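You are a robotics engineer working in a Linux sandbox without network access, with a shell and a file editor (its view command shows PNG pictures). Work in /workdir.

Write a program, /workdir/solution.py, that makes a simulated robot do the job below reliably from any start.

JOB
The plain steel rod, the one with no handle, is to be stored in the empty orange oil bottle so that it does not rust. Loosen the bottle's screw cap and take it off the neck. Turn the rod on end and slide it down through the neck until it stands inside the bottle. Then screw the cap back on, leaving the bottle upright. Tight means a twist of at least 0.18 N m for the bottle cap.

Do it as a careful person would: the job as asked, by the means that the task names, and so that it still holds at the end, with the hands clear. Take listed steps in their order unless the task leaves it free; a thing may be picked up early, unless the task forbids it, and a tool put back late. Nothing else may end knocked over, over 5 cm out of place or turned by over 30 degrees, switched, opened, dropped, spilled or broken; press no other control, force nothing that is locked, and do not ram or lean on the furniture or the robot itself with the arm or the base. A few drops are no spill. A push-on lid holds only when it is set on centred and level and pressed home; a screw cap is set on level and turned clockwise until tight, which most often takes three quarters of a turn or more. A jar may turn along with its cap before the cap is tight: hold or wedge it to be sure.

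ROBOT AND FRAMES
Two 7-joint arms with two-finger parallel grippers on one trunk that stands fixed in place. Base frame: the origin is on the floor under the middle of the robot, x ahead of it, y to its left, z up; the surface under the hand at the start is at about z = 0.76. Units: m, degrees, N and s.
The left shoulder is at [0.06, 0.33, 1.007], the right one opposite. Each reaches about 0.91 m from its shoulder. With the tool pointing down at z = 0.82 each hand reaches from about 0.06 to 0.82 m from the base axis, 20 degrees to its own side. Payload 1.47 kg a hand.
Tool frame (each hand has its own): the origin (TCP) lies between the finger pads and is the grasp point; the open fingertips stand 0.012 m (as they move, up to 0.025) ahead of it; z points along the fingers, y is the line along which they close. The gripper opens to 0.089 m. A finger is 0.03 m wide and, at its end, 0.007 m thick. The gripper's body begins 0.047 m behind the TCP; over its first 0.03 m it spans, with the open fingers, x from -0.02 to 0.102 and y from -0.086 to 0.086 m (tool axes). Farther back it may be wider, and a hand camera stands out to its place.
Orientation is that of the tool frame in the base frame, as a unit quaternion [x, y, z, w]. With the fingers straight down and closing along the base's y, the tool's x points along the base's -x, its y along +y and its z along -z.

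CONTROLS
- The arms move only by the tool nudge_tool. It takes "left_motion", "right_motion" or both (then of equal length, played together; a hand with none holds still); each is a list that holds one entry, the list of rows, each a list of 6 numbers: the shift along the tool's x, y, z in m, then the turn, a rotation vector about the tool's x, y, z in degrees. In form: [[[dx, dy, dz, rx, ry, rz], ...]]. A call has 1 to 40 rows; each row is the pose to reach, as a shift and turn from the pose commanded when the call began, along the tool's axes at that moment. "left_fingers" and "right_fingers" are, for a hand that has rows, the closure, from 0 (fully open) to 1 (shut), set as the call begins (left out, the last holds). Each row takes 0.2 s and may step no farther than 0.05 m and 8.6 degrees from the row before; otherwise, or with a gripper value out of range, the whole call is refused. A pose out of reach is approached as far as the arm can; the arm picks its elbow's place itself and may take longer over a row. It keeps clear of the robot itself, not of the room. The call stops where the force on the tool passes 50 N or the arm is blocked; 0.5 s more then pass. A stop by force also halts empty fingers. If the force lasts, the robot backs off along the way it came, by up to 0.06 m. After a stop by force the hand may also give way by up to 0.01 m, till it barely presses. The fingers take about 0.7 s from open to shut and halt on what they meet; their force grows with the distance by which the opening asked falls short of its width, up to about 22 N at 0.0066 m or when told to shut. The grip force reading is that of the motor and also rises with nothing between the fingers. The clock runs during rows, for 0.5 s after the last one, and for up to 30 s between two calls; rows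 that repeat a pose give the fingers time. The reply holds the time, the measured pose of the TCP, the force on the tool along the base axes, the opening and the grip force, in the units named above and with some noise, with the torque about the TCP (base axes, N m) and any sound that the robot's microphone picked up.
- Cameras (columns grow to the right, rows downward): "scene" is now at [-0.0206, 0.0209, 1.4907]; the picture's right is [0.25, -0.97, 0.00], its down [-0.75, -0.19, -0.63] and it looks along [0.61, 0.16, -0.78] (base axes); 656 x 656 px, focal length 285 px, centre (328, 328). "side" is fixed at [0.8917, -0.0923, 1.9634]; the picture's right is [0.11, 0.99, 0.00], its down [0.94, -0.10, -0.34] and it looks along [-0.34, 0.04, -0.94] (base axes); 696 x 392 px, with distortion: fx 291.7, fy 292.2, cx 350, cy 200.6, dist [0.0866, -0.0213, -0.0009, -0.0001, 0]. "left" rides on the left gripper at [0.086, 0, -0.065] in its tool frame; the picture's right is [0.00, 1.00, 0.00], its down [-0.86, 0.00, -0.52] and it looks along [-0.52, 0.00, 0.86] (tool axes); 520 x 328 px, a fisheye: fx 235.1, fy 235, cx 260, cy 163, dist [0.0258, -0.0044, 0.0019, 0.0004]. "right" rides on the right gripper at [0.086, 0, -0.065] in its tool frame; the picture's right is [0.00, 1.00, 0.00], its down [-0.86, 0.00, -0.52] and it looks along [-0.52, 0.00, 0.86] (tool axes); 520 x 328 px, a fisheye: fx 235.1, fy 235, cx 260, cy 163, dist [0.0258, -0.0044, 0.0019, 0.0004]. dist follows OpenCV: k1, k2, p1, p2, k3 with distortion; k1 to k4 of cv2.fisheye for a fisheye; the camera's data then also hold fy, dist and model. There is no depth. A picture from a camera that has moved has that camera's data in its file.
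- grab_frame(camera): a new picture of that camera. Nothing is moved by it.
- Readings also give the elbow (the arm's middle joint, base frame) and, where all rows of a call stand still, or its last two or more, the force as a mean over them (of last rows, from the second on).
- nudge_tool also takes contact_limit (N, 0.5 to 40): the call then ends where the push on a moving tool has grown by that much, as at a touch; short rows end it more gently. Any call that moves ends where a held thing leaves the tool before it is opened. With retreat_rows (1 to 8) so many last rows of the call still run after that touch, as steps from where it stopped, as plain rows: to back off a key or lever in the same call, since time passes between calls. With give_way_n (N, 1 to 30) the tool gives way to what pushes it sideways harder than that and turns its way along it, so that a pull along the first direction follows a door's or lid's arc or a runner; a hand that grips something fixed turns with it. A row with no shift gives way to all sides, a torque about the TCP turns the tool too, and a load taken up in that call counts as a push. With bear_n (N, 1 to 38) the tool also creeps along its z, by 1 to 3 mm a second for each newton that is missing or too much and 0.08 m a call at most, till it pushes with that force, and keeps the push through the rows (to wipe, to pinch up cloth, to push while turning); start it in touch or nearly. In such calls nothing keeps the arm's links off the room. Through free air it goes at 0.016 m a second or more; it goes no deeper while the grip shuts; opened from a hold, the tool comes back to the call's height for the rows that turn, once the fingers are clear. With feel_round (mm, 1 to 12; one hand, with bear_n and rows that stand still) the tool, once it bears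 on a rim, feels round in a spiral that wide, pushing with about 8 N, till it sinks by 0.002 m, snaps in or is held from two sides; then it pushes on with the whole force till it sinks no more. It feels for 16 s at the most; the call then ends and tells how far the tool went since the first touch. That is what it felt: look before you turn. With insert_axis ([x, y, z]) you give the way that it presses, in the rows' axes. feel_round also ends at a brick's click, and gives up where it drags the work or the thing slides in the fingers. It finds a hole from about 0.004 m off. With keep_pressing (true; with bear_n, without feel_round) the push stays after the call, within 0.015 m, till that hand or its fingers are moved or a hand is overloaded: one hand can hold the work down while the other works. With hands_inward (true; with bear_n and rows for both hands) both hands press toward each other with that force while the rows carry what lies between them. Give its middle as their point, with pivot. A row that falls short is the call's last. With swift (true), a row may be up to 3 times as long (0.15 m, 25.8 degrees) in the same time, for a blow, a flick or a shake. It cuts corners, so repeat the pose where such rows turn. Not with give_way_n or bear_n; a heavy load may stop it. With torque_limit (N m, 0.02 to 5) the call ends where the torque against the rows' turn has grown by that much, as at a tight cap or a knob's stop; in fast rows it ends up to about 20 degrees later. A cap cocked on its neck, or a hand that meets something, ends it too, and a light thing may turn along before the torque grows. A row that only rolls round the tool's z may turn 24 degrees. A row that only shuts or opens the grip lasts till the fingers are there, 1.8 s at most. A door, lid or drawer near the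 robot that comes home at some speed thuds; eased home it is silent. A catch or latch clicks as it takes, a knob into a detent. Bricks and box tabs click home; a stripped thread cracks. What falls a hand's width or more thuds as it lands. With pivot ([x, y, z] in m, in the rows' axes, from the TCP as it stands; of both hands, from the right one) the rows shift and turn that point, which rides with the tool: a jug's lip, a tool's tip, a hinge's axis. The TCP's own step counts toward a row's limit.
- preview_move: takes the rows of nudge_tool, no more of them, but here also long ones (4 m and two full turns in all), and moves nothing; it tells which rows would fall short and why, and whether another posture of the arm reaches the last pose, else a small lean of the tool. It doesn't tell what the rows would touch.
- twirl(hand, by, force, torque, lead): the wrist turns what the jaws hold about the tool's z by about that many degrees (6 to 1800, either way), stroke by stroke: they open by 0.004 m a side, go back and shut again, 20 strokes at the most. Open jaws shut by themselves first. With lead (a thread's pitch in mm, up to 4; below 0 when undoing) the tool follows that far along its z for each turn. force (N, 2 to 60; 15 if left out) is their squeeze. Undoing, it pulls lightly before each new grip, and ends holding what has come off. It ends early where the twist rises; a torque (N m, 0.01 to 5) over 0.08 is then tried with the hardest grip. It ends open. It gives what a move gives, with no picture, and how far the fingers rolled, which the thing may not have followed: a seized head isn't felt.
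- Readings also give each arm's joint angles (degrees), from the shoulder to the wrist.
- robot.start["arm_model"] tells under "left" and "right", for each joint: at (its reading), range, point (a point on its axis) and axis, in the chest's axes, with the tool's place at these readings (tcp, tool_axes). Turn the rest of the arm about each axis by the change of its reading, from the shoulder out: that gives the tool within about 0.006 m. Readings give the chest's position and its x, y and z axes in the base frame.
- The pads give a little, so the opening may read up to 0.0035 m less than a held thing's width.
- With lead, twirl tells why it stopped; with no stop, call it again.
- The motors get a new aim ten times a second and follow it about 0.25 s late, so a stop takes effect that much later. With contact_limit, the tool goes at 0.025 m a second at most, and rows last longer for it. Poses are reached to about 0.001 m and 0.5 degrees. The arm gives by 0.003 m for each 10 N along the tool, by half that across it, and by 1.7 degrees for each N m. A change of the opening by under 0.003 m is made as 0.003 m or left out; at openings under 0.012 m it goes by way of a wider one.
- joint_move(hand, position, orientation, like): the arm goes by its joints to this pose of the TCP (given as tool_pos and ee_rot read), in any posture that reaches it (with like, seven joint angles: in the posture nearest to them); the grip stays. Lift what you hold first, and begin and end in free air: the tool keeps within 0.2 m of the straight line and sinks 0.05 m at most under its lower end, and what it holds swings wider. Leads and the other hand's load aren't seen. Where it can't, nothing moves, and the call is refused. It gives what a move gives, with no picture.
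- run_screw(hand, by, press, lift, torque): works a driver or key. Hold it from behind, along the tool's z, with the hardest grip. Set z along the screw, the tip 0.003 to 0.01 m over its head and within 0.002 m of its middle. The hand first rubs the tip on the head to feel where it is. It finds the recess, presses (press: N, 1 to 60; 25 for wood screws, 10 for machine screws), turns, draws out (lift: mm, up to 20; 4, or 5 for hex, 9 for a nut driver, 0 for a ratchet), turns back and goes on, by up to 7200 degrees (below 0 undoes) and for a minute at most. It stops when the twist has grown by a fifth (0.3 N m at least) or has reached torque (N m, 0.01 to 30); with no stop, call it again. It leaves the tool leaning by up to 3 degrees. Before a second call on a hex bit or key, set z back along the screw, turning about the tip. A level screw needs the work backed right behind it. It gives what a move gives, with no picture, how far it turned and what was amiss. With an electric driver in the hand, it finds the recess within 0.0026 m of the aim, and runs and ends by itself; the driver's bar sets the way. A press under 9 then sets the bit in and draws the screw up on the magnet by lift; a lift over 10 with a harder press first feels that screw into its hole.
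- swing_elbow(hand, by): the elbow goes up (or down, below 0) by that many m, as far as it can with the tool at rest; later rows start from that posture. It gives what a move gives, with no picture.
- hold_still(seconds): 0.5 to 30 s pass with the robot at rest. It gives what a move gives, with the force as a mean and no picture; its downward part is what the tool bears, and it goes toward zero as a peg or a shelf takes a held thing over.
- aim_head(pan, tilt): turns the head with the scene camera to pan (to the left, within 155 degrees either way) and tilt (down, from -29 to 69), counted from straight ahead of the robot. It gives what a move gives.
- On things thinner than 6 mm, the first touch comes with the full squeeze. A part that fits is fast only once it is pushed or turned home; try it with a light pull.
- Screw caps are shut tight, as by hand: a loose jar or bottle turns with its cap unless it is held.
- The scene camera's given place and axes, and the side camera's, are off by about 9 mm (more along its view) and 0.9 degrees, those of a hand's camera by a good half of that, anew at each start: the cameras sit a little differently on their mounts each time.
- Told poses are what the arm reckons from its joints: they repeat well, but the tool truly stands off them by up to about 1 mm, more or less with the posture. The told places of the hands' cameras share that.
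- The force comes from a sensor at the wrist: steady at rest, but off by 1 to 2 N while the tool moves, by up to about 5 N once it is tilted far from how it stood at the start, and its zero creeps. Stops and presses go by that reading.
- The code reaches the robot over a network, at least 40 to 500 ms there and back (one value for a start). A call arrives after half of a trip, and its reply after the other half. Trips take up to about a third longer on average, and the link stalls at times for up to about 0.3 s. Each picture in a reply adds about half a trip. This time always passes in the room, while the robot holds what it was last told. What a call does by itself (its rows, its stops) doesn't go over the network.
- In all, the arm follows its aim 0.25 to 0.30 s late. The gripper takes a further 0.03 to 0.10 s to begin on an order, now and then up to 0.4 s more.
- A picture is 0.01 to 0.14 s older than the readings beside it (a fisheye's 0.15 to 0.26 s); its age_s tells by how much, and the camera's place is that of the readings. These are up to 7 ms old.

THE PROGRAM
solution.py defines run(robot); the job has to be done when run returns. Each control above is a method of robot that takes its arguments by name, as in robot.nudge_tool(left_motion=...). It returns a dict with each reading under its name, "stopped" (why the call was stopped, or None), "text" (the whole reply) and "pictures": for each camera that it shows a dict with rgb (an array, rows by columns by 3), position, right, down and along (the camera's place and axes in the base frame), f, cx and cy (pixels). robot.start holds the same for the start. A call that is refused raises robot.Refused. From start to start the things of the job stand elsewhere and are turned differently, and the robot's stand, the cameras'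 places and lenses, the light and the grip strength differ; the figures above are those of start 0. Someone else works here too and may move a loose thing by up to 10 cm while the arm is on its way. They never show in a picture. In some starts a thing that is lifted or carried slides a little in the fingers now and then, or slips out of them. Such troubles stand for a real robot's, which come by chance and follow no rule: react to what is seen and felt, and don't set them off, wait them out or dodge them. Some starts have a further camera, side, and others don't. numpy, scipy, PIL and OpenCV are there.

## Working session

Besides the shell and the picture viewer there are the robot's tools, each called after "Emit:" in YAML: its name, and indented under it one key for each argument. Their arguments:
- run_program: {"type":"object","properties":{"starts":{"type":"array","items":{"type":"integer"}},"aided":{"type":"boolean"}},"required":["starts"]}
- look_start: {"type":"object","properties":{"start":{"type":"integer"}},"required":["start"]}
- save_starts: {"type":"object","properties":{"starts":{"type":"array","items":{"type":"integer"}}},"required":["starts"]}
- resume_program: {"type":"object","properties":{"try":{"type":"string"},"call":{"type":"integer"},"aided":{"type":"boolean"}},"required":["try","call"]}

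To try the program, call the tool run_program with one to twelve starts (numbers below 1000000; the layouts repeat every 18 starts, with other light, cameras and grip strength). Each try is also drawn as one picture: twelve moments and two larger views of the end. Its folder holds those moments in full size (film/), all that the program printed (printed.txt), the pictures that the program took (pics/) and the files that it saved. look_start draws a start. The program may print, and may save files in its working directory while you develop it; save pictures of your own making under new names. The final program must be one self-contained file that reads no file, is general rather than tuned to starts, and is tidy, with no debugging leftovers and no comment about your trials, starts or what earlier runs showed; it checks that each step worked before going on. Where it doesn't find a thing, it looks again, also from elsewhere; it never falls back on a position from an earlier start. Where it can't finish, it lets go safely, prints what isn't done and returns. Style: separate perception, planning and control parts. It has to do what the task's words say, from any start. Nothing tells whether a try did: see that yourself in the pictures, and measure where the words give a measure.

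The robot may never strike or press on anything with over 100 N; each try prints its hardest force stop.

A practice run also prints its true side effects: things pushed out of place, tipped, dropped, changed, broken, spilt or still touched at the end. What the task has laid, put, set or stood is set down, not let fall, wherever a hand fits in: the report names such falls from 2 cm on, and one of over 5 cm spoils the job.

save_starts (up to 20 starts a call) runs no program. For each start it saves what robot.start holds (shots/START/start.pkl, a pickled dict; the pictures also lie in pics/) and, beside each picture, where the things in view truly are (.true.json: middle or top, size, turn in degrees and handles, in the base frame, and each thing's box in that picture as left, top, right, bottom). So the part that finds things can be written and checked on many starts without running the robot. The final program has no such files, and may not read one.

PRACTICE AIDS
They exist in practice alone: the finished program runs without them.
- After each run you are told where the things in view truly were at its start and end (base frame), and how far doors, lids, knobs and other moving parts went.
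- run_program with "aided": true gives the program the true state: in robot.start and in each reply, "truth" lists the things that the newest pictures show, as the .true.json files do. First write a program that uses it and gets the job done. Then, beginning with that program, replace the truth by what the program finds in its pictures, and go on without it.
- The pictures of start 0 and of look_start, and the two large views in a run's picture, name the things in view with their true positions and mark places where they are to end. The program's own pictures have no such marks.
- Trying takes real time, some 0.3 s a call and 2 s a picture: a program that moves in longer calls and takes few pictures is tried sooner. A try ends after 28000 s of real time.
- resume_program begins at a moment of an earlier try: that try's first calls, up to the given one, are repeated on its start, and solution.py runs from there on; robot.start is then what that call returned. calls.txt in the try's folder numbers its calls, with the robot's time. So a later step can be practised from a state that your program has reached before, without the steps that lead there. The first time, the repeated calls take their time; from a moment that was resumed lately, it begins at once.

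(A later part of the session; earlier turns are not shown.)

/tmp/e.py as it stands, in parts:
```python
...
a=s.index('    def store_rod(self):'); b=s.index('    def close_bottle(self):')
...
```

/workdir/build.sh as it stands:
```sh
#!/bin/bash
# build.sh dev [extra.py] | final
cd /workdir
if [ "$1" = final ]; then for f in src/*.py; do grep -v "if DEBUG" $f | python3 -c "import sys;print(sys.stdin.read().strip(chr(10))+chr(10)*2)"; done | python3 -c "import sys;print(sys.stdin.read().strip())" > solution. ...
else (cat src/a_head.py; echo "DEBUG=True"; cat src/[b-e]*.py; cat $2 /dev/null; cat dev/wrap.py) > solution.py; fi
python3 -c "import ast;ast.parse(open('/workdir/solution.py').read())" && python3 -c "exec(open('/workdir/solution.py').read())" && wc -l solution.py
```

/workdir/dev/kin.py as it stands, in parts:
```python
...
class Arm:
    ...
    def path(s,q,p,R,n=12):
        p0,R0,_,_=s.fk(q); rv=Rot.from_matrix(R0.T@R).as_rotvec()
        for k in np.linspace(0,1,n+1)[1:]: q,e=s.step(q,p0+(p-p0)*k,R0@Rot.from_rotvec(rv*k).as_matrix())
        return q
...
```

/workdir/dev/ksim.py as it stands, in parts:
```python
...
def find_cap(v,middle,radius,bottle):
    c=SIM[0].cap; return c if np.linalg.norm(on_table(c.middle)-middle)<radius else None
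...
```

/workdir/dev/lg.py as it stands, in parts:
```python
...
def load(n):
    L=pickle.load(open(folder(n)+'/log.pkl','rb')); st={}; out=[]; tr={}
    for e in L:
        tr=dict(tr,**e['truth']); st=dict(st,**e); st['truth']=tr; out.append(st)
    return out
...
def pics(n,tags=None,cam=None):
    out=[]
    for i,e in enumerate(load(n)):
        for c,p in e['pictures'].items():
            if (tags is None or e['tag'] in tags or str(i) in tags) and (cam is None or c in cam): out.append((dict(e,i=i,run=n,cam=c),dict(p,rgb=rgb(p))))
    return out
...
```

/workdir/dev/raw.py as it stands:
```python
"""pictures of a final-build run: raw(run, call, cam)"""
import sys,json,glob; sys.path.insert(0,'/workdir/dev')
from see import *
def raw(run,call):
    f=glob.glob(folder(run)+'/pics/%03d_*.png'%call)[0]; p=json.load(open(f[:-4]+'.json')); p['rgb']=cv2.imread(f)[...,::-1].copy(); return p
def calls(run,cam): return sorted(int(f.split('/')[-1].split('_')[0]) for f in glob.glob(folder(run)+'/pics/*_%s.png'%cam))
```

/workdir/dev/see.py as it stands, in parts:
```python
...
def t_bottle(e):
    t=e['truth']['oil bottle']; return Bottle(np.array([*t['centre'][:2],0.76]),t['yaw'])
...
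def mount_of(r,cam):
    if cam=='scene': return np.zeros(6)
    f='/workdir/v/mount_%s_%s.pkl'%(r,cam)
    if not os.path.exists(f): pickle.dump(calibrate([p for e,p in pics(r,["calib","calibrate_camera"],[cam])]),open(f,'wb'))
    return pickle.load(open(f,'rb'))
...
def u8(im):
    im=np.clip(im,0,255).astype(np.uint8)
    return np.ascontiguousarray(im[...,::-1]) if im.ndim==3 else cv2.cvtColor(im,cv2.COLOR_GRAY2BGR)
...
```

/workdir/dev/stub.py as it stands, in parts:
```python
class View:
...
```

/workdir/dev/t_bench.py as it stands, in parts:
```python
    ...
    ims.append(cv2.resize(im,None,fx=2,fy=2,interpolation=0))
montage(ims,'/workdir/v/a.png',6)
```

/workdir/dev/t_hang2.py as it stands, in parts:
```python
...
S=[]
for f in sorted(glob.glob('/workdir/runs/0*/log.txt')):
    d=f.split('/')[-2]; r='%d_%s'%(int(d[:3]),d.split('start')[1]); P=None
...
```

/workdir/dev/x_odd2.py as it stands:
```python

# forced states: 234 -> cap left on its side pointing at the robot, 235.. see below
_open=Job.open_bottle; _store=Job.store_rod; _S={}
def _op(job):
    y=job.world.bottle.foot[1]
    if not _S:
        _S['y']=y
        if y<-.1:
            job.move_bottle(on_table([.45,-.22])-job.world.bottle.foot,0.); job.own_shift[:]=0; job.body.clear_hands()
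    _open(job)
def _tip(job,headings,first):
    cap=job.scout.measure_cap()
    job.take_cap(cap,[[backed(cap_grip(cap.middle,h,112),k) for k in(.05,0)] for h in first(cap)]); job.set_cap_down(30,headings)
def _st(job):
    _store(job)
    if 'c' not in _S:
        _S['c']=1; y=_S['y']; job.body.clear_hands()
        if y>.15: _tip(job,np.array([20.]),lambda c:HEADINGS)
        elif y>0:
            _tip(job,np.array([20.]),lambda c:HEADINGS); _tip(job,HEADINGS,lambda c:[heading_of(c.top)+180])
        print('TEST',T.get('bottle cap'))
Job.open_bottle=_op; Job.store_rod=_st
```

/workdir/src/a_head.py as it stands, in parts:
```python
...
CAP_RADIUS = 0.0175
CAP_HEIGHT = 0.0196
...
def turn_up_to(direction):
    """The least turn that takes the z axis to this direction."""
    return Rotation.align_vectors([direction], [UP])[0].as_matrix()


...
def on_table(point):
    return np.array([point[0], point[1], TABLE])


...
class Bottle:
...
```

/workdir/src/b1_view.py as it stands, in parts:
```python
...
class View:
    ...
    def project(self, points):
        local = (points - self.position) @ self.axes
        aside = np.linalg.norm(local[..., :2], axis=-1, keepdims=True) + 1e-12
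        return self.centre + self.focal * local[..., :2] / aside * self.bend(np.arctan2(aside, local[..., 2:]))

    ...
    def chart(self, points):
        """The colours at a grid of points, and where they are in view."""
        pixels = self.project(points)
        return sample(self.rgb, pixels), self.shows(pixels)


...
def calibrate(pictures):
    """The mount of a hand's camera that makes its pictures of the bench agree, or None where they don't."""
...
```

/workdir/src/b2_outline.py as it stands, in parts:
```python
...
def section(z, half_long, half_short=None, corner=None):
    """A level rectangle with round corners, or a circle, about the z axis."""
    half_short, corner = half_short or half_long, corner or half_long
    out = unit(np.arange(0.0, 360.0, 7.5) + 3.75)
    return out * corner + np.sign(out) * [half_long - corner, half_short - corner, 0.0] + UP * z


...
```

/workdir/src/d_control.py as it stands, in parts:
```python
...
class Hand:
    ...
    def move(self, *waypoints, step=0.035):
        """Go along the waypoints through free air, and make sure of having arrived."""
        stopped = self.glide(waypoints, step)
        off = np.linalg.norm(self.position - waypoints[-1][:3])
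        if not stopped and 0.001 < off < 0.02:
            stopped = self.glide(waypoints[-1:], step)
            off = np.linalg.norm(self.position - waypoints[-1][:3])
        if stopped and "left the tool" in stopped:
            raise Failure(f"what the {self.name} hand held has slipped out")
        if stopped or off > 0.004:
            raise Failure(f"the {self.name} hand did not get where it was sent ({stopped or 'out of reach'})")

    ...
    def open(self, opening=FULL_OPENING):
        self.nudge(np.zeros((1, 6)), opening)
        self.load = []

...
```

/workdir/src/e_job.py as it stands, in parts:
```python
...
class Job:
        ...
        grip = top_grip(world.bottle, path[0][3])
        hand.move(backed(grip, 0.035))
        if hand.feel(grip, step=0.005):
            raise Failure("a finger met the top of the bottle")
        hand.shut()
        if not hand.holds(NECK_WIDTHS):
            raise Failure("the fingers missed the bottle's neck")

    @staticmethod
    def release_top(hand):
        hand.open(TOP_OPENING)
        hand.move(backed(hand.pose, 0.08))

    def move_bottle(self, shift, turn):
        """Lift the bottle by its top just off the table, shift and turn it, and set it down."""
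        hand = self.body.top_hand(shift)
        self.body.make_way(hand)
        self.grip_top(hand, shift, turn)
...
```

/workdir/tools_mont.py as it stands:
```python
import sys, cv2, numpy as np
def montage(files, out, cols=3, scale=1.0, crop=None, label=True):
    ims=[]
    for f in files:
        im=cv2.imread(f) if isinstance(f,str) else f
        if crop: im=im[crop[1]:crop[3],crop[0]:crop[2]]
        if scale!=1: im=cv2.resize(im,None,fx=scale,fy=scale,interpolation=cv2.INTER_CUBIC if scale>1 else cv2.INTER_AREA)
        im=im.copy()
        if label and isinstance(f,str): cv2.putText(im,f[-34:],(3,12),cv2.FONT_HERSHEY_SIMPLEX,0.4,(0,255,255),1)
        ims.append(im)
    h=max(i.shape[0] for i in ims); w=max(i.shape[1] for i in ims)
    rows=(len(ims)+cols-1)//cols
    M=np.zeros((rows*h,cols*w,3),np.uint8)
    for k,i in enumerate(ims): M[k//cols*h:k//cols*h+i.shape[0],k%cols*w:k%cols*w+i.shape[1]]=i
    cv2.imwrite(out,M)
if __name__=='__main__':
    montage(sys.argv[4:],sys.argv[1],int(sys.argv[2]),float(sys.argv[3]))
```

Emit:
run_program:
  starts: [1022,1025,1024,1015]
  aided: true

```text
start 1022: the program ran to its end; ended at 137 s after 60 calls; force stops 0; side effects: bottle orange/cap is still touched; picture: runs/038_start1022/film.png
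truly, at the start (base frame, m): oil bottle middle [0.386, 0.162, 0.865], turned 29.0 degrees; steel rod middle [0.353, -0.244, 0.765], turned 118.0 degrees; tool stand middle [0.986, -0.289, 0.786], turned 123.0 degrees; bottle cap middle [0.386, 0.162, 0.964], turned 29.0 degrees; green battery middle [0.53, -0.149, 0.775], turned 95.0 degrees; yellow screwdriver middle [0.6, -0.074, 0.767], turned 102.0 degrees
truly, at the end (base frame, m): oil bottle middle [0.386, 0.162, 0.865], turned -40.0 degrees; steel rod middle [0.353, -0.244, 0.765], turned 118.0 degrees; tool stand middle [0.986, -0.289, 0.786], turned 123.0 degrees; bottle cap middle [0.386, 0.162, 0.964], turned -40.0 degrees; spirit pad tin middle [0.512, 0.235, 0.769], turned 90.0 degrees; insulating tape middle [0.505, 0.32, 0.769], turned 90.0 degrees; glass fuse middle [0.55, 0.038, 0.763], turned 175.0 degrees; tape roll middle [0.61, 0.185, 0.783], turned 90.0 degrees; glass fuse middle [0.55, 0.008, 0.763], turned 175.0 degrees; black meter lead middle [0.599, -0.366, 0.773]; red meter lead middle [0.62, -0.435, 0.773]; green battery middle [0.53, -0.149, 0.775], turned 95.0 degrees; fan rotor middle [0.646, 0.406, 0.777], turned 155.0 degrees; yellow screwdriver middle [0.6, -0.074, 0.767], turned 102.0 degrees; fan capacitor middle [0.73, 0.04, 0.769], turned 102.0 degrees; torch barrel middle [0.745, 0.135, 0.774], turned 138.0 degrees
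truly, parts that move: iron mains switch turns from -12 (shut) to 12 (open) degrees: -12 at the start, -12 to -12 on the way, -12 at the end; meter power key slides from 0 (shut) to 2 (open) mm: -0 at the start, -0 to -0 on the way, -0 at the end
         ~^^^^^^^^^^^^^
  File "solution.py", line 1577, in move_bottle
    self.release_top(hand)
    ~~~~~~~~~~~~~~~~^^^^^^
  File "solution.py", line 1989, in g
    try: return f(self,*a,**k)
                ~^^^^^^^^^^^^^
TypeError: Job.release_top() takes 1 positional argument but 2 were given

start 1025: the program ran to its end; ended at 130 s after 64 calls; force stops 0; side effects: bottle orange/cap is still touched; picture: runs/038_start1025/film.png
truly, at the start (base frame, m): oil bottle middle [0.33, 0.198, 0.865], turned -111.0 degrees; steel rod middle [0.4, -0.206, 0.765], turned 61.0 degrees; tool stand middle [0.957, -0.249, 0.786], turned 90.0 degrees; bottle cap middle [0.33, 0.198, 0.964], turned -111.0 degrees; spirit pad tin middle [0.562, 0.285, 0.769], turned 90.0 degrees; insulating tape middle [0.555, 0.37, 0.769], turned 90.0 degrees; tape roll middle [0.66, 0.235, 0.783], turned 90.0 degrees; glass fuse middle [0.6, 0.089, 0.763], turned 175.0 degrees
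truly, at the end (base frame, m): oil bottle middle [0.329, 0.198, 0.865], turned -80.0 degrees; steel rod middle [0.4, -0.206, 0.765], turned 61.0 degrees; tool stand middle [0.957, -0.249, 0.786], turned 90.0 degrees; bottle cap middle [0.329, 0.198, 0.964], turned -80.0 degrees; spirit pad tin middle [0.562, 0.285, 0.769], turned 90.0 degrees; insulating tape middle [0.555, 0.37, 0.769], turned 90.0 degrees; glass fuse middle [0.6, 0.089, 0.763], turned 175.0 degrees; glass fuse middle [0.6, 0.059, 0.763], turned 175.0 degrees; tape roll middle [0.66, 0.235, 0.783], turned 90.0 degrees; black meter lead middle [0.649, -0.316, 0.773]; red meter lead middle [0.67, -0.385, 0.773]; green battery middle [0.58, -0.098, 0.775], turned 95.0 degrees
truly, parts that move: iron mains switch turns from -12 (shut) to 12 (open) degrees: -12 at the start, -12 to -12 on the way, -12 at the end; carton flap turns from 0 (shut) to 150 (open) degrees: -0 at the start, -0 to -0 on the way, -0 at the end
         ~^^^^^^^^^^^^^
  File "solution.py", line 1577, in move_bottle
    self.release_top(hand)
    ~~~~~~~~~~~~~~~~^^^^^^
  File "solution.py", line 1989, in g
    try: return f(self,*a,**k)
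                ~^^^^^^^^^^^^^
TypeError: Job.release_top() takes 1 positional argument but 2 were given

start 1024: the program ran to its end; ended at 486 s after 217 calls; force stops 0; side effects: bottle orange is still touched; bottle orange/cap is still touched; picture: runs/038_start1024/film.png
truly, at the start (base frame, m): oil bottle middle [0.37, 0.11, 0.865], turned -89.0 degrees; steel rod middle [0.352, -0.161, 0.765], turned 151.0 degrees; tool stand middle [0.906, -0.299, 0.786], turned 90.0 degrees; bottle cap middle [0.37, 0.11, 0.964], turned -89.0 degrees; green battery middle [0.53, -0.149, 0.775], turned 95.0 degrees; yellow screwdriver middle [0.6, -0.074, 0.767], turned 102.0 degrees; spirit pad tin middle [0.512, 0.235, 0.769], turned 90.0 degrees; glass fuse middle [0.55, 0.038, 0.763], turned 175.0 degrees; insulating tape middle [0.505, 0.32, 0.769], turned 90.0 degrees
truly, at the end (base frame, m): oil bottle middle [0.37, 0.11, 0.865], turned -89.0 degrees; steel rod middle [0.368, 0.098, 0.85], turned 81.0 degrees; tool stand middle [0.906, -0.299, 0.786], turned 90.0 degrees; bottle cap middle [0.37, 0.109, 0.973], turned -23.0 degrees; glass fuse middle [0.55, 0.038, 0.763], turned 175.0 degrees; glass fuse middle [0.55, 0.008, 0.763], turned 175.0 degrees; spirit pad tin middle [0.512, 0.235, 0.769], turned 90.0 degrees; tape roll middle [0.61, 0.185, 0.783], turned 90.0 degrees; green battery middle [0.53, -0.149, 0.775], turned 95.0 degrees; insulating tape middle [0.505, 0.32, 0.769], turned 90.0 degrees; yellow screwdriver middle [0.6, -0.074, 0.767], turned 102.0 degrees; fan capacitor middle [0.73, 0.04, 0.769], turned 102.0 degrees; torch barrel middle [0.745, 0.135, 0.774], turned 138.0 degrees; red screwdriver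 middle [0.782, 0.265, 0.768], turned -8.0 degrees; torch lens middle [0.787, 0.03, 0.761], turned 90.0 degrees; fan rotor middle [0.646, 0.406, 0.777], turned 155.0 degrees
truly, parts that move: iron mains switch turns from -12 (shut) to 12 (open) degrees: -12 at the start, -12 to -12 on the way, -12 at the end; meter power key slides from 0 (shut) to 2 (open) mm: -0 at the start, -0 to -0 on the way, -0 at the end
While trying to put the rod in: the left hand has no free way.
            ~^^^^^^^^^^^^^
  File "solution.py", line 1702, in seat_cap
    self.release_top(left)
    ~~~~~~~~~~~~~~~~^^^^^^
  File "solution.py", line 1989, in g
    try: return f(self,*a,**k)
                ~^^^^^^^^^^^^^
TypeError: Job.release_top() takes 1 positional argument but 2 were given

start 1015: the program ran to its end; ended at 124 s after 61 calls; force stops 0; side effects: bottle orange was pushed out of place; bottle orange/cap is still touched; picture: runs/038_start1015/film.png
truly, at the start (base frame, m): oil bottle middle [0.388, -0.147, 0.865], turned 101.0 degrees; steel rod middle [0.278, -0.079, 0.765], turned -88.0 degrees; tool stand middle [0.957, -0.299, 0.786], turned 90.0 degrees; bottle cap middle [0.388, -0.147, 0.964], turned 101.0 degrees; black meter lead middle [0.649, -0.366, 0.773]; red meter lead middle [0.67, -0.435, 0.773]
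truly, at the end (base frame, m): oil bottle middle [0.45, -0.22, 0.866], turned 101.0 degrees; steel rod middle [0.278, -0.079, 0.765], turned -88.0 degrees; bottle orange top [0.449, -0.22, 0.764], turned 101.0 degrees; tool stand middle [0.957, -0.299, 0.786], turned 90.0 degrees; bottle cap middle [0.451, -0.22, 0.965], turned 101.0 degrees; green battery middle [0.58, -0.148, 0.775], turned 95.0 degrees; yellow screwdriver middle [0.65, -0.073, 0.767], turned 102.0 degrees; black meter lead middle [0.649, -0.366, 0.773]; glass fuse middle [0.6, 0.009, 0.763], turned 175.0 degrees; screw middle [0.725, -0.274, 0.768], turned -60.0 degrees; red probe middle [0.757, -0.27, 0.771], turned 24.0 degrees; glass fuse middle [0.6, 0.039, 0.763], turned 175.0 degrees; red meter lead middle [0.67, -0.435, 0.773]; black probe middle [0.757, -0.297, 0.771], turned 24.0 degrees; large spanner middle [0.764, -0.239, 0.769], turned -158.0 degrees; insulating tape middle [0.555, 0.32, 0.769], turned 90.0 degrees
truly, parts that move: iron mains switch turns from -12 (shut) to 12 (open) degrees: -12 at the start, -12 to -12 on the way, -12 at the end; meter power key slides from 0 (shut) to 2 (open) mm: -0 at the start, -0 to -0 on the way, -0 at the end
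         ~^^^^^^^^^^^^^
  File "solution.py", line 1577, in move_bottle
    self.release_top(hand)
    ~~~~~~~~~~~~~~~~^^^^^^
  File "solution.py", line 1989, in g
    try: return f(self,*a,**k)
                ~^^^^^^^^^^^^^
TypeError: Job.release_top() takes 1 positional argument but 2 were given
```

```bash
cd /workdir && python3 - <<'E'
import sys; sys.path.insert(0,'dev'); from sub import sub
sub('e_job.py','''    @staticmethod
    def release_top(hand):''','''    def release_top(self, hand):''')
E
grep -A200 "lower_rod" runs/038_start1024/log.txt | grep "find_cap\|FAIL\|plan_route\|parking" | cut -c1-210
```

```text
[296]      #133 find_cap: at [0.362 0.3   0.769] top [0. 0. 1.] err [ 0.6  0.1 -1.3] tilt 0 | fits [1.05 0.43 0.48 0.48 0.25 0.21 0.31] hollow 1.01 
[307]      #137 find_cap: at [0.36  0.3   0.769] top [0. 0. 1.] err [-1.1  0.2 -1. ] tilt 0 | fits [1.05 0.56 0.56 0.49 0.51 0.36 0.53] hollow 1.03 
[316]      #141 parking_spot: [0.36   0.2998 0.76  ] | 
[316]      #141 plan_route: NONE | 
[316]      #141 plan_route: margin 0.37 len 0.51 [[0.37, 0.3, 0.83, -29.87, 111.73], [0.36, 0.31, 0.82, -90.0, 30.0]] | 
[337]      #149 find_cap: at [0.36  0.296 0.778] top [0. 1. 0.] err [ 0.4  0.1 -0.4] tilt 90 | fits [0.45 0.54 0.45 0.98 0.98 0.68 0.22] hollow 0.78 
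[350]      #153 find_cap: at [0.36  0.295 0.776] top [-0.06  1.    0.  ] err [ 0.2 -0.7 -1.7] tilt 90 | fits [0.83 0.19 0.34 0.9  0.95 0.97 0.4 ] hollow 0.88 
[351]      #154 plan_route: NONE | 
[351] FAIL in take_cap the left hand has no free way | cap {'centre': [0.36, 0.296, 0.778], 'yaw': 0.0, 'tilt': 90, 'foot_top_z': [0.753, 0.802], 'seen': 351.4} rod {'centre': [0.366, 0.098, 0.85], 'yaw': 77.0,
[382]      #171 find_cap: at [0.36  0.296 0.778] top [-0. -1. -0.] err [ 0.3  0.  -0.5] tilt 90 | fits [0.43 0.39 0.43 1.   1.   0.75 0.23] hollow 0.81 
[395]      #176 find_cap: at [0.361 0.295 0.776] top [0.03 1.   0.  ] err [ 0.8 -1.1 -1.8] tilt 90 | fits [0.81 0.22 0.41 0.95 0.95 0.95 0.39] hollow 0.93 
[399]      #180 find_cap: at [0.36  0.296 0.777] top [0. 1. 0.] err [ 0.  -0.2 -1. ] tilt 90 | fits [0.58 0.23 0.49 0.68 0.92 0.92 0.47] hollow 0.84 
[409]      #184 parking_spot: [0.36   0.2985 0.76  ] | 
[409]      #184 plan_route: margin 0.24 len 0.51 [[0.36, 0.3, 0.83, 88.28, 111.76], [0.36, 0.3, 0.83, 88.28, 111.76], [0.37, 0.29, 0.83, 88.28, 111.76], [0.37, 0.29, 0.82, 88.28, 111.76], [0.37, 0.29, 0.82, 150
[438]      #192 find_cap: at [0.36  0.299 0.77 ] top [0. 0. 1.] err [ 0.2 -0.3 -0.5] tilt 0 | fits [1.05 0.31 0.25 0.25 0.49 0.48 0.44] hollow 1.01 
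[462]      #207 find_cap: at [0.36  0.299 0.769] top [0. 0. 1.] err [-0.4  0.  -1.3] tilt 0 | fits [1.05 0.51 0.29 0.24 0.25 0.51 0.53] hollow 0.97 
[471]      #211 plan_route: margin 0.57 len 0.40 [[0.36, 0.3, 0.83, -30.02, 89.64], [0.36, 0.3, 1.04, -30.02, 89.64], [0.37, 0.11, 1.04, -60.0, 90.0], [0.37, 0.11, 1.04, -60.0, 90.0]] | 
```

```bash
cd /workdir && cat > dev/t_hollow.py <<'E'
import sys; sys.path.insert(0,'/workdir/dev')
from raw import *
S=[]
for f in sorted(glob.glob('/workdir/runs/0*/log.txt')):
    d=f.split('/')[-2]; r='%d_%s'%(int(d[:3]),d.split('start')[1])
    idx=[l.split('#')[1].split()[0] for l in open(f) if 'find_cap: at' in l and ('tilt 90' in l or 'tilt 89' in l or 'tilt 91' in l)]
    if not idx: continue
    try: m=mount_of(r,'left')
    except Exception: continue
    for e,p in pics(r,idx,['left']):
        v=View(p,m); c=find_cap(v,on_table(e['truth']['bottle cap']['centre']),.05,t_bottle(e))
        if c and abs(c.top[2])<.5: S.append((r+':%d'%e['i'],p,m,c.middle,c.top))
r='37_1022'; m=calibrate([raw(r,c) for c in (11,15,19,25,29)])
for c in (222,227,233,249):
    p=raw(r,c); k=find_cap(View(p,m),np.array([.33,.36,.76]),.1,Bottle(np.array([.386,.163,.76]),-40.)); S.append((r+':%d'%c,p,m,k.middle,k.top))
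pickle.dump(S,open('/workdir/v/sideset.pkl','wb'))
ims=[]
for n,p,m,mid,top in S:
    v=View(p,m); f=top*np.sign((v.position-mid)@top); c=mid+f*CAP_HEIGHT/2
    rings=np.stack([section(0.0, CAP_RADIUS*s) for s in (0.45,0.6,0.75,0.88,0.94,1.0)]); red=v.chart(c+rings@turn_up_to(f).T)[0][...,0]
    ratio=np.median(red[:3])/np.median(red[3:].max(0)); ray=v.position-c; ang=np.degrees(np.arcsin(ray@f/np.linalg.norm(ray)))
    x,y=v.project(mid).astype(int); im=cv2.resize(u8(np.pad(v.rgb,((40,40),(40,40),(0,0)))[y:y+80,x:x+80]),None,fx=2.2,fy=2.2)
    cv2.putText(im,'%s'%n,(2,12),0,.4,(0,0,0)); cv2.putText(im,'a%.0f r%.2f'%(ang,ratio),(2,170),0,.5,(255,0,0)); ims.append((ang,im))
montage([im for a,im in sorted(ims,key=lambda t:t[0])],'/workdir/v/a.png',9)
E
python3 dev/t_hollow.py
```

```text
(no output)
```

View /workdir/v/a.png

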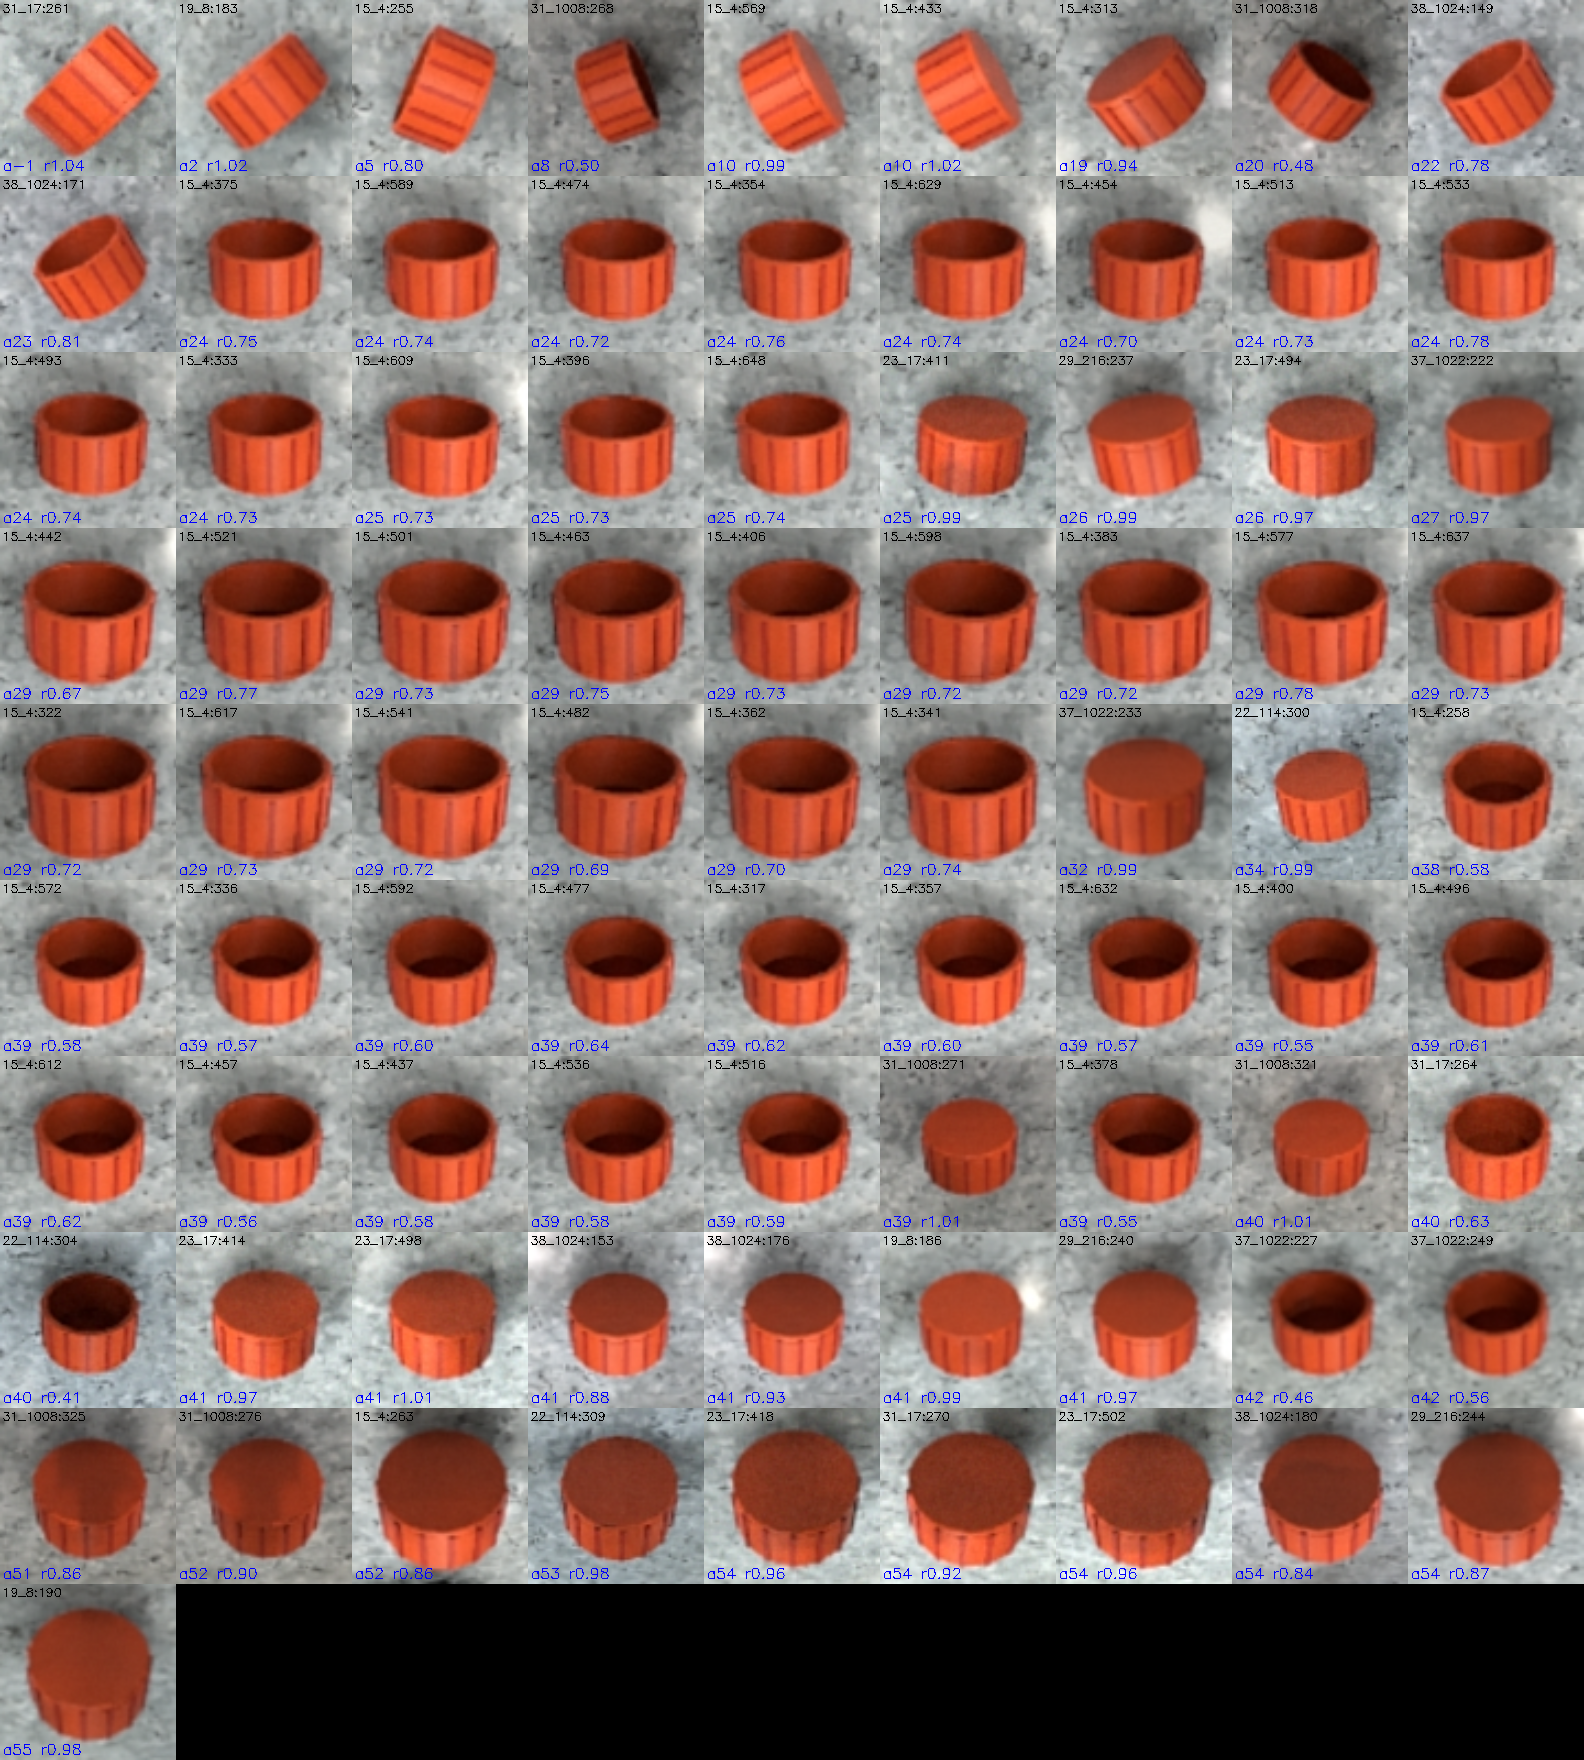

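```bash
cd /workdir && grep -n "def release_top" -B1 src/e_job.py && ./build.sh dev dev/x_odd2.py
```

```text
116-
117:    def release_top(self, hand):
2011 solution.py
```

Emit:
run_program:
  starts: [1022,1025,1019,1015]
  aided: true

```text
start 1022: the program ran to its end; ended at 751 s after 305 calls; force stops 0; side effects: none; picture: runs/039_start1022/film.png
truly, at the start (base frame, m): oil bottle middle [0.386, 0.162, 0.865], turned 29.0 degrees; steel rod middle [0.353, -0.244, 0.765], turned 118.0 degrees; tool stand middle [0.986, -0.289, 0.786], turned 123.0 degrees; bottle cap middle [0.386, 0.162, 0.964], turned 29.0 degrees; green battery middle [0.53, -0.149, 0.775], turned 95.0 degrees; yellow screwdriver middle [0.6, -0.074, 0.767], turned 102.0 degrees
truly, at the end (base frame, m): oil bottle middle [0.385, 0.161, 0.865], turned 27.0 degrees; steel rod middle [0.397, 0.166, 0.85], turned -155.0 degrees; tool stand middle [0.986, -0.289, 0.786], turned 123.0 degrees; bottle cap middle [0.385, 0.161, 0.964], turned 54.0 degrees; insulating tape middle [0.505, 0.32, 0.769], turned 90.0 degrees; black meter lead middle [0.599, -0.366, 0.773]; spirit pad tin middle [0.512, 0.235, 0.769], turned 90.0 degrees; red meter lead middle [0.62, -0.435, 0.773]; fan rotor middle [0.646, 0.406, 0.777], turned 155.0 degrees; black meter plug middle [0.704, -0.404, 0.807], turned -72.0 degrees; red meter plug middle [0.712, -0.429, 0.807], turned -72.0 degrees; green battery middle [0.53, -0.149, 0.775], turned 95.0 degrees; iron mains switch middle [0.655, 0.602, 0.794], turned to -12.0 degrees (shut -12.0, open 12.0)
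truly, parts that move: iron mains switch turns from -12 (shut) to 12 (open) degrees: -12 at the start, -12 to -12 on the way, -12 at the end; meter power key slides from 0 (shut) to 2 (open) mm: -0 at the start, -0 to -0 on the way, -0 at the end
While trying to put the rod in: what the right hand held has slipped out.
TEST {'centre': [0.327, 0.353, 0.778], 'yaw': 60.0, 'tilt': 90, 'foot_top_z': [0.756, 0.799], 'seen': 496.6}
The rod is in the bottle, and the cap is tight.

start 1025: the program ran to its end; ended at 622 s after 267 calls; force stops 0; side effects: none; picture: runs/039_start1025/film.png
truly, at the start (base frame, m): oil bottle middle [0.33, 0.198, 0.865], turned -111.0 degrees; steel rod middle [0.4, -0.206, 0.765], turned 61.0 degrees; tool stand middle [0.957, -0.249, 0.786], turned 90.0 degrees; bottle cap middle [0.33, 0.198, 0.964], turned -111.0 degrees; spirit pad tin middle [0.562, 0.285, 0.769], turned 90.0 degrees; insulating tape middle [0.555, 0.37, 0.769], turned 90.0 degrees; tape roll middle [0.66, 0.235, 0.783], turned 90.0 degrees; glass fuse middle [0.6, 0.089, 0.763], turned 175.0 degrees
truly, at the end (base frame, m): oil bottle middle [0.333, 0.199, 0.865], turned -111.0 degrees; steel rod middle [0.333, 0.198, 0.851], turned -16.0 degrees; tool stand middle [0.957, -0.249, 0.786], turned 90.0 degrees; bottle cap middle [0.333, 0.199, 0.964], turned -1.0 degrees; insulating tape middle [0.555, 0.37, 0.769], turned 90.0 degrees; spirit pad tin middle [0.562, 0.285, 0.769], turned 90.0 degrees; black meter lead middle [0.649, -0.316, 0.773]; red meter lead middle [0.67, -0.385, 0.773]; fan rotor middle [0.696, 0.456, 0.777], turned 155.0 degrees
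truly, parts that move: iron mains switch turns from -12 (shut) to 12 (open) degrees: -12 at the start, -12 to -12 on the way, -12 at the end; carton flap turns from 0 (shut) to 150 (open) degrees: -0 at the start, -0 to -0 on the way, -0 at the end
TEST {'centre': [0.38, 0.383, 0.778], 'yaw': -150.0, 'tilt': 90, 'foot_top_z': [0.754, 0.801], 'seen': 372.8}
The rod is in the bottle, and the cap is tight.

start 1019: the program ran to its end; ended at 653 s after 310 calls; force stops 0; side effects: none; picture: runs/039_start1019/film.png
truly, at the start (base frame, m): oil bottle middle [0.327, 0.056, 0.865], turned -111.0 degrees; steel rod middle [0.329, -0.165, 0.765], turned 46.0 degrees; tool stand middle [0.956, -0.199, 0.786], turned 90.0 degrees; bottle cap middle [0.327, 0.056, 0.964], turned -111.0 degrees; green battery middle [0.58, -0.049, 0.775], turned 95.0 degrees
truly, at the end (base frame, m): oil bottle middle [0.33, 0.057, 0.865], turned -112.0 degrees; steel rod middle [0.328, 0.055, 0.85], turned -152.0 degrees; tool stand middle [0.956, -0.199, 0.786], turned 90.0 degrees; insulating tape middle [0.555, 0.42, 0.769], turned 90.0 degrees; spirit pad tin middle [0.562, 0.335, 0.769], turned 90.0 degrees; bottle cap middle [0.33, 0.057, 0.964], turned 36.0 degrees; tape roll middle [0.66, 0.285, 0.783], turned 90.0 degrees; red meter lead middle [0.67, -0.335, 0.773]; black meter lead middle [0.649, -0.266, 0.773]
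truly, parts that move: carton flap turns from 0 (shut) to 150 (open) degrees: -0 at the start, -0 to -0 on the way, -0 at the end
TEST {'centre': [0.379, 0.245, 0.77], 'yaw': -171.0, 'tilt': 180, 'foot_top_z': [0.76, 0.78], 'seen': 383.9}
While trying to put the bottle back as it stood: the right hand did not get where it was sent (out of reach).
The rod is in the bottle, and the cap is tight.

start 1015: the program ran to its end; ended at 515 s after 252 calls; force stops 0; side effects: bottle orange was pushed out of place; picture: runs/039_start1015/film.png
truly, at the start (base frame, m): oil bottle middle [0.388, -0.147, 0.865], turned 101.0 degrees; steel rod middle [0.278, -0.079, 0.765], turned -88.0 degrees; tool stand middle [0.957, -0.299, 0.786], turned 90.0 degrees; bottle cap middle [0.388, -0.147, 0.964], turned 101.0 degrees; black meter lead middle [0.649, -0.366, 0.773]; red meter lead middle [0.67, -0.435, 0.773]
truly, at the end (base frame, m): oil bottle middle [0.451, -0.219, 0.865], turned 101.0 degrees; steel rod middle [0.45, -0.206, 0.85], turned -92.0 degrees; bottle orange top [0.451, -0.219, 0.764], turned 101.0 degrees; tool stand middle [0.957, -0.299, 0.786], turned 90.0 degrees; bottle cap middle [0.451, -0.219, 0.964], turned 164.0 degrees; insulating tape middle [0.555, 0.32, 0.769], turned 90.0 degrees; spirit pad tin middle [0.562, 0.235, 0.769], turned 90.0 degrees; black meter lead middle [0.649, -0.366, 0.773]; red meter lead middle [0.67, -0.435, 0.773]; fan rotor middle [0.696, 0.406, 0.777], turned 155.0 degrees
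truly, parts that move: iron mains switch turns from -12 (shut) to 12 (open) degrees: -12 at the start, -12 to -12 on the way, -12 at the end; meter power key slides from 0 (shut) to 2 (open) mm: -0 at the start, -0 to -0 on the way, -0 at the end
TEST {'centre': [0.381, 0.07, 0.77], 'yaw': 101.0, 'tilt': 0, 'foot_top_z': [0.76, 0.78], 'seen': 338.2}
The rod is in the bottle, and the cap is tight.
```

```bash
cd /workdir; grep -B7 -A6 "did not get where" runs/039_start1019/log.txt | cut -c1-330; grep -l "did not get where" runs/02[3-9]*/log.txt runs/03*/log.txt; python3 - <<'E'
import sys; sys.path.insert(0,'dev')
from lg import *
L=load('39_1019'); k=[i for i,e in enumerate(L) if e['tag']=='let_go'][0]
for i in range(k-6,k+12): e=L[i]; print(i,e['t'],e['call'],e['tag'],e['right_tool_pos'],e['right_joint angles'],e['right_contact_force'],e['stopped'])
E
```

```text
[578]      shut left 0.034 25.6
[580]       nudge_tool  stopped in row 10 (left hand): the torque grew by the amount asked; the commanded pose is now the measured one [ 0.3301  0.0581  0.9812 23.0694 89.6403] [-0.06  0.23 -0.09] [1.2 0.5 0.9]
[593]       twirl ['fingers rolled: 1.0', 'strokes: 2', 'stopped: the twist at the wrist rose to the torque asked for'] the twist at the wrist rose to the torque asked for [ 0.3302  0.0579  0.9812 11.934  89.7722] [-0.01  0.21  0.  ] [1.4 0.  0.1]
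[593] #275 release_top
[596]      #279 cap_height: 0.21456238052107812 | on neck 0.80 
[596] #279 release_bottle
[600] #281 put_bottle_back
[607] FAIL in measure_bottle the right hand did not get where it was sent (out of reach) | cap {'centre': [0.329, 0.057, 0.964], 'yaw': 57.0, 'tilt': 0, 'foot_top_z': [0.954, 0.974], 'seen': 607.4} rod {'centre': [0.328, 0.055, 0.85], 'yaw': -131.0, 'tilt': 90, 'foot_top_z': [0.764, 0.937], 'seen': 607.4}
[607] #282 let_go
[620] #288 put_bottle_back
[626]      #292 refind_bottle: at [0.329 0.057] h89 err [ 0.2 -0.2] -0.1 | again 0.98 
[626] #292 move_bottle
[626] #292 grip_top
[632]      #297 refind_bottle: at [0.329 0.057] h89 err [ 0.2 -0.5] -0.1 | again 0.91 
runs/039_start1019/log.txt
277 595.2 nudge_tool release_top [0.3291, 0.0197, 0.885] [112.6, -100.6, -115.5, 160.4, -11.3, -6.3, -106.2] [1.1, 0.1, 0.2] None
278 596.3 hold_still tighten_cap [0.3291, 0.0197, 0.885] [112.6, -100.6, -115.5, 160.4, -11.3, -6.3, -106.2] [1.2, -0.4, 0.2] None
279 596.3 grab_frame tighten_cap [0.3291, 0.0197, 0.885] [112.6, -100.6, -115.5, 160.4, -11.3, -6.3, -106.2] [1.2, -0.4, 0.2] None
280 597.5 nudge_tool release_bottle [0.3291, 0.0197, 0.885] [112.6, -100.6, -115.4, 160.4, -11.3, -6.4, -106.2] [1.0, -0.4, 0.2] None
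281 599.9 nudge_tool release_bottle [0.3272, -0.0797, 0.8848] [84.8, -91.7, -118.0, 165.4, -11.3, 17.8, -107.1] [0.9, -0.2, 0.3] None
282 607.4 nudge_tool measure_bottle [0.3601, -0.4232, 1.0901] [51.4, -50.6, -41.0, 123.4, -30.9, 97.9, -71.2] [-0.2, 0.4, -0.4] None
283 610.0 hold_still let_go [0.3601, -0.4231, 1.0902] [51.4, -50.6, -41.0, 123.4, -30.9, 97.9, -71.2] [-0.3, 0.4, -0.3] None
284 611.0 nudge_tool let_go [0.3601, -0.4231, 1.0902] [51.4, -50.6, -41.0, 123.4, -30.9, 97.9, -71.2] [-0.3, 0.4, -0.3] None
285 611.9 nudge_tool let_go [0.3601, -0.4231, 1.0902] [51.4, -50.6, -41.0, 123.4, -30.9, 97.9, -71.2] [-0.3, 0.3, -0.3] None
286 612.9 nudge_tool let_go [0.3808, -0.4201, 1.0896] [53.7, -47.0, -43.6, 121.0, -30.6, 96.0, -71.8] [-0.3, 0.5, -0.3] None
287 617.0 nudge_tool let_go [0.3806, -0.4199, 1.0897] [53.6, -47.1, -43.5, 121.0, -30.6, 95.9, -71.7] [-0.1, 0.4, -0.2] None
288 619.6 joint_move let_go [0.3806, -0.4199, 1.0897] [53.6, -47.1, -43.5, 121.0, -30.6, 95.9, -71.7] [-0.1, 0.3, -0.2] None
289 623.7 nudge_tool measure_bottle [0.3806, -0.42, 1.0897] [53.6, -47.1, -43.5, 121.0, -30.6, 95.9, -71.8] [-0.1, 0.5, -0.4] None
290 624.7 nudge_tool measure_bottle [0.3806, -0.4199, 1.0897] [53.6, -47.1, -43.5, 121.0, -30.6, 95.9, -71.8] [-0.1, 0.5, -0.4] None
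291 625.8 hold_still measure_bottle [0.3806, -0.4199, 1.0897] [53.6, -47.1, -43.5, 121.0, -30.6, 95.9, -71.8] [-0.2, 0.5, -0.4] None
292 625.8 grab_frame measure_bottle [0.3806, -0.4199, 1.0897] [53.6, -47.1, -43.5, 121.0, -30.6, 95.9, -71.8] [-0.2, 0.5, -0.4] None
293 627.0 nudge_tool grip_top [0.3806, -0.4199, 1.0897] [53.6, -47.1, -43.5, 121.0, -30.6, 95.9, -71.8] [-0.1, 0.5, -0.4] None
294 629.6 nudge_tool grip_top [0.3806, -0.4199, 1.0897] [53.6, -47.1, -43.5, 121.0, -30.6, 95.9, -71.8] [-0.3, 0.5, -0.4] None
```

```bash
cd /workdir && python3 - <<'E'
import sys; sys.path.insert(0,'dev'); from sub import sub
sub('d_control.py','0.001 < off < 0.02:','0.001 < off < 0.03:')
E
./build.sh final; awk 'length>120' solution.py; grep -n -i "debug\|truth" solution.py; python3 -m pyflakes solution.py 2>/dev/null; cp solution.py final_v3.py
export OMP_NUM_THREADS=1 OPENBLAS_NUM_THREADS=1; nohup sh -c 'nice python3 dev/ksim.py cap_case "range(200,320)" > v/k_cap.txt; nice python3 dev/ksim.py rod_case "range(200,320)" > v/k_rod.txt; nice python3 dev/ksim.py bottle_case "range(70,130)" > v/k_bot.txt' > v/k_err.txt 2>&1 &
```

```text
1891 solution.py
```

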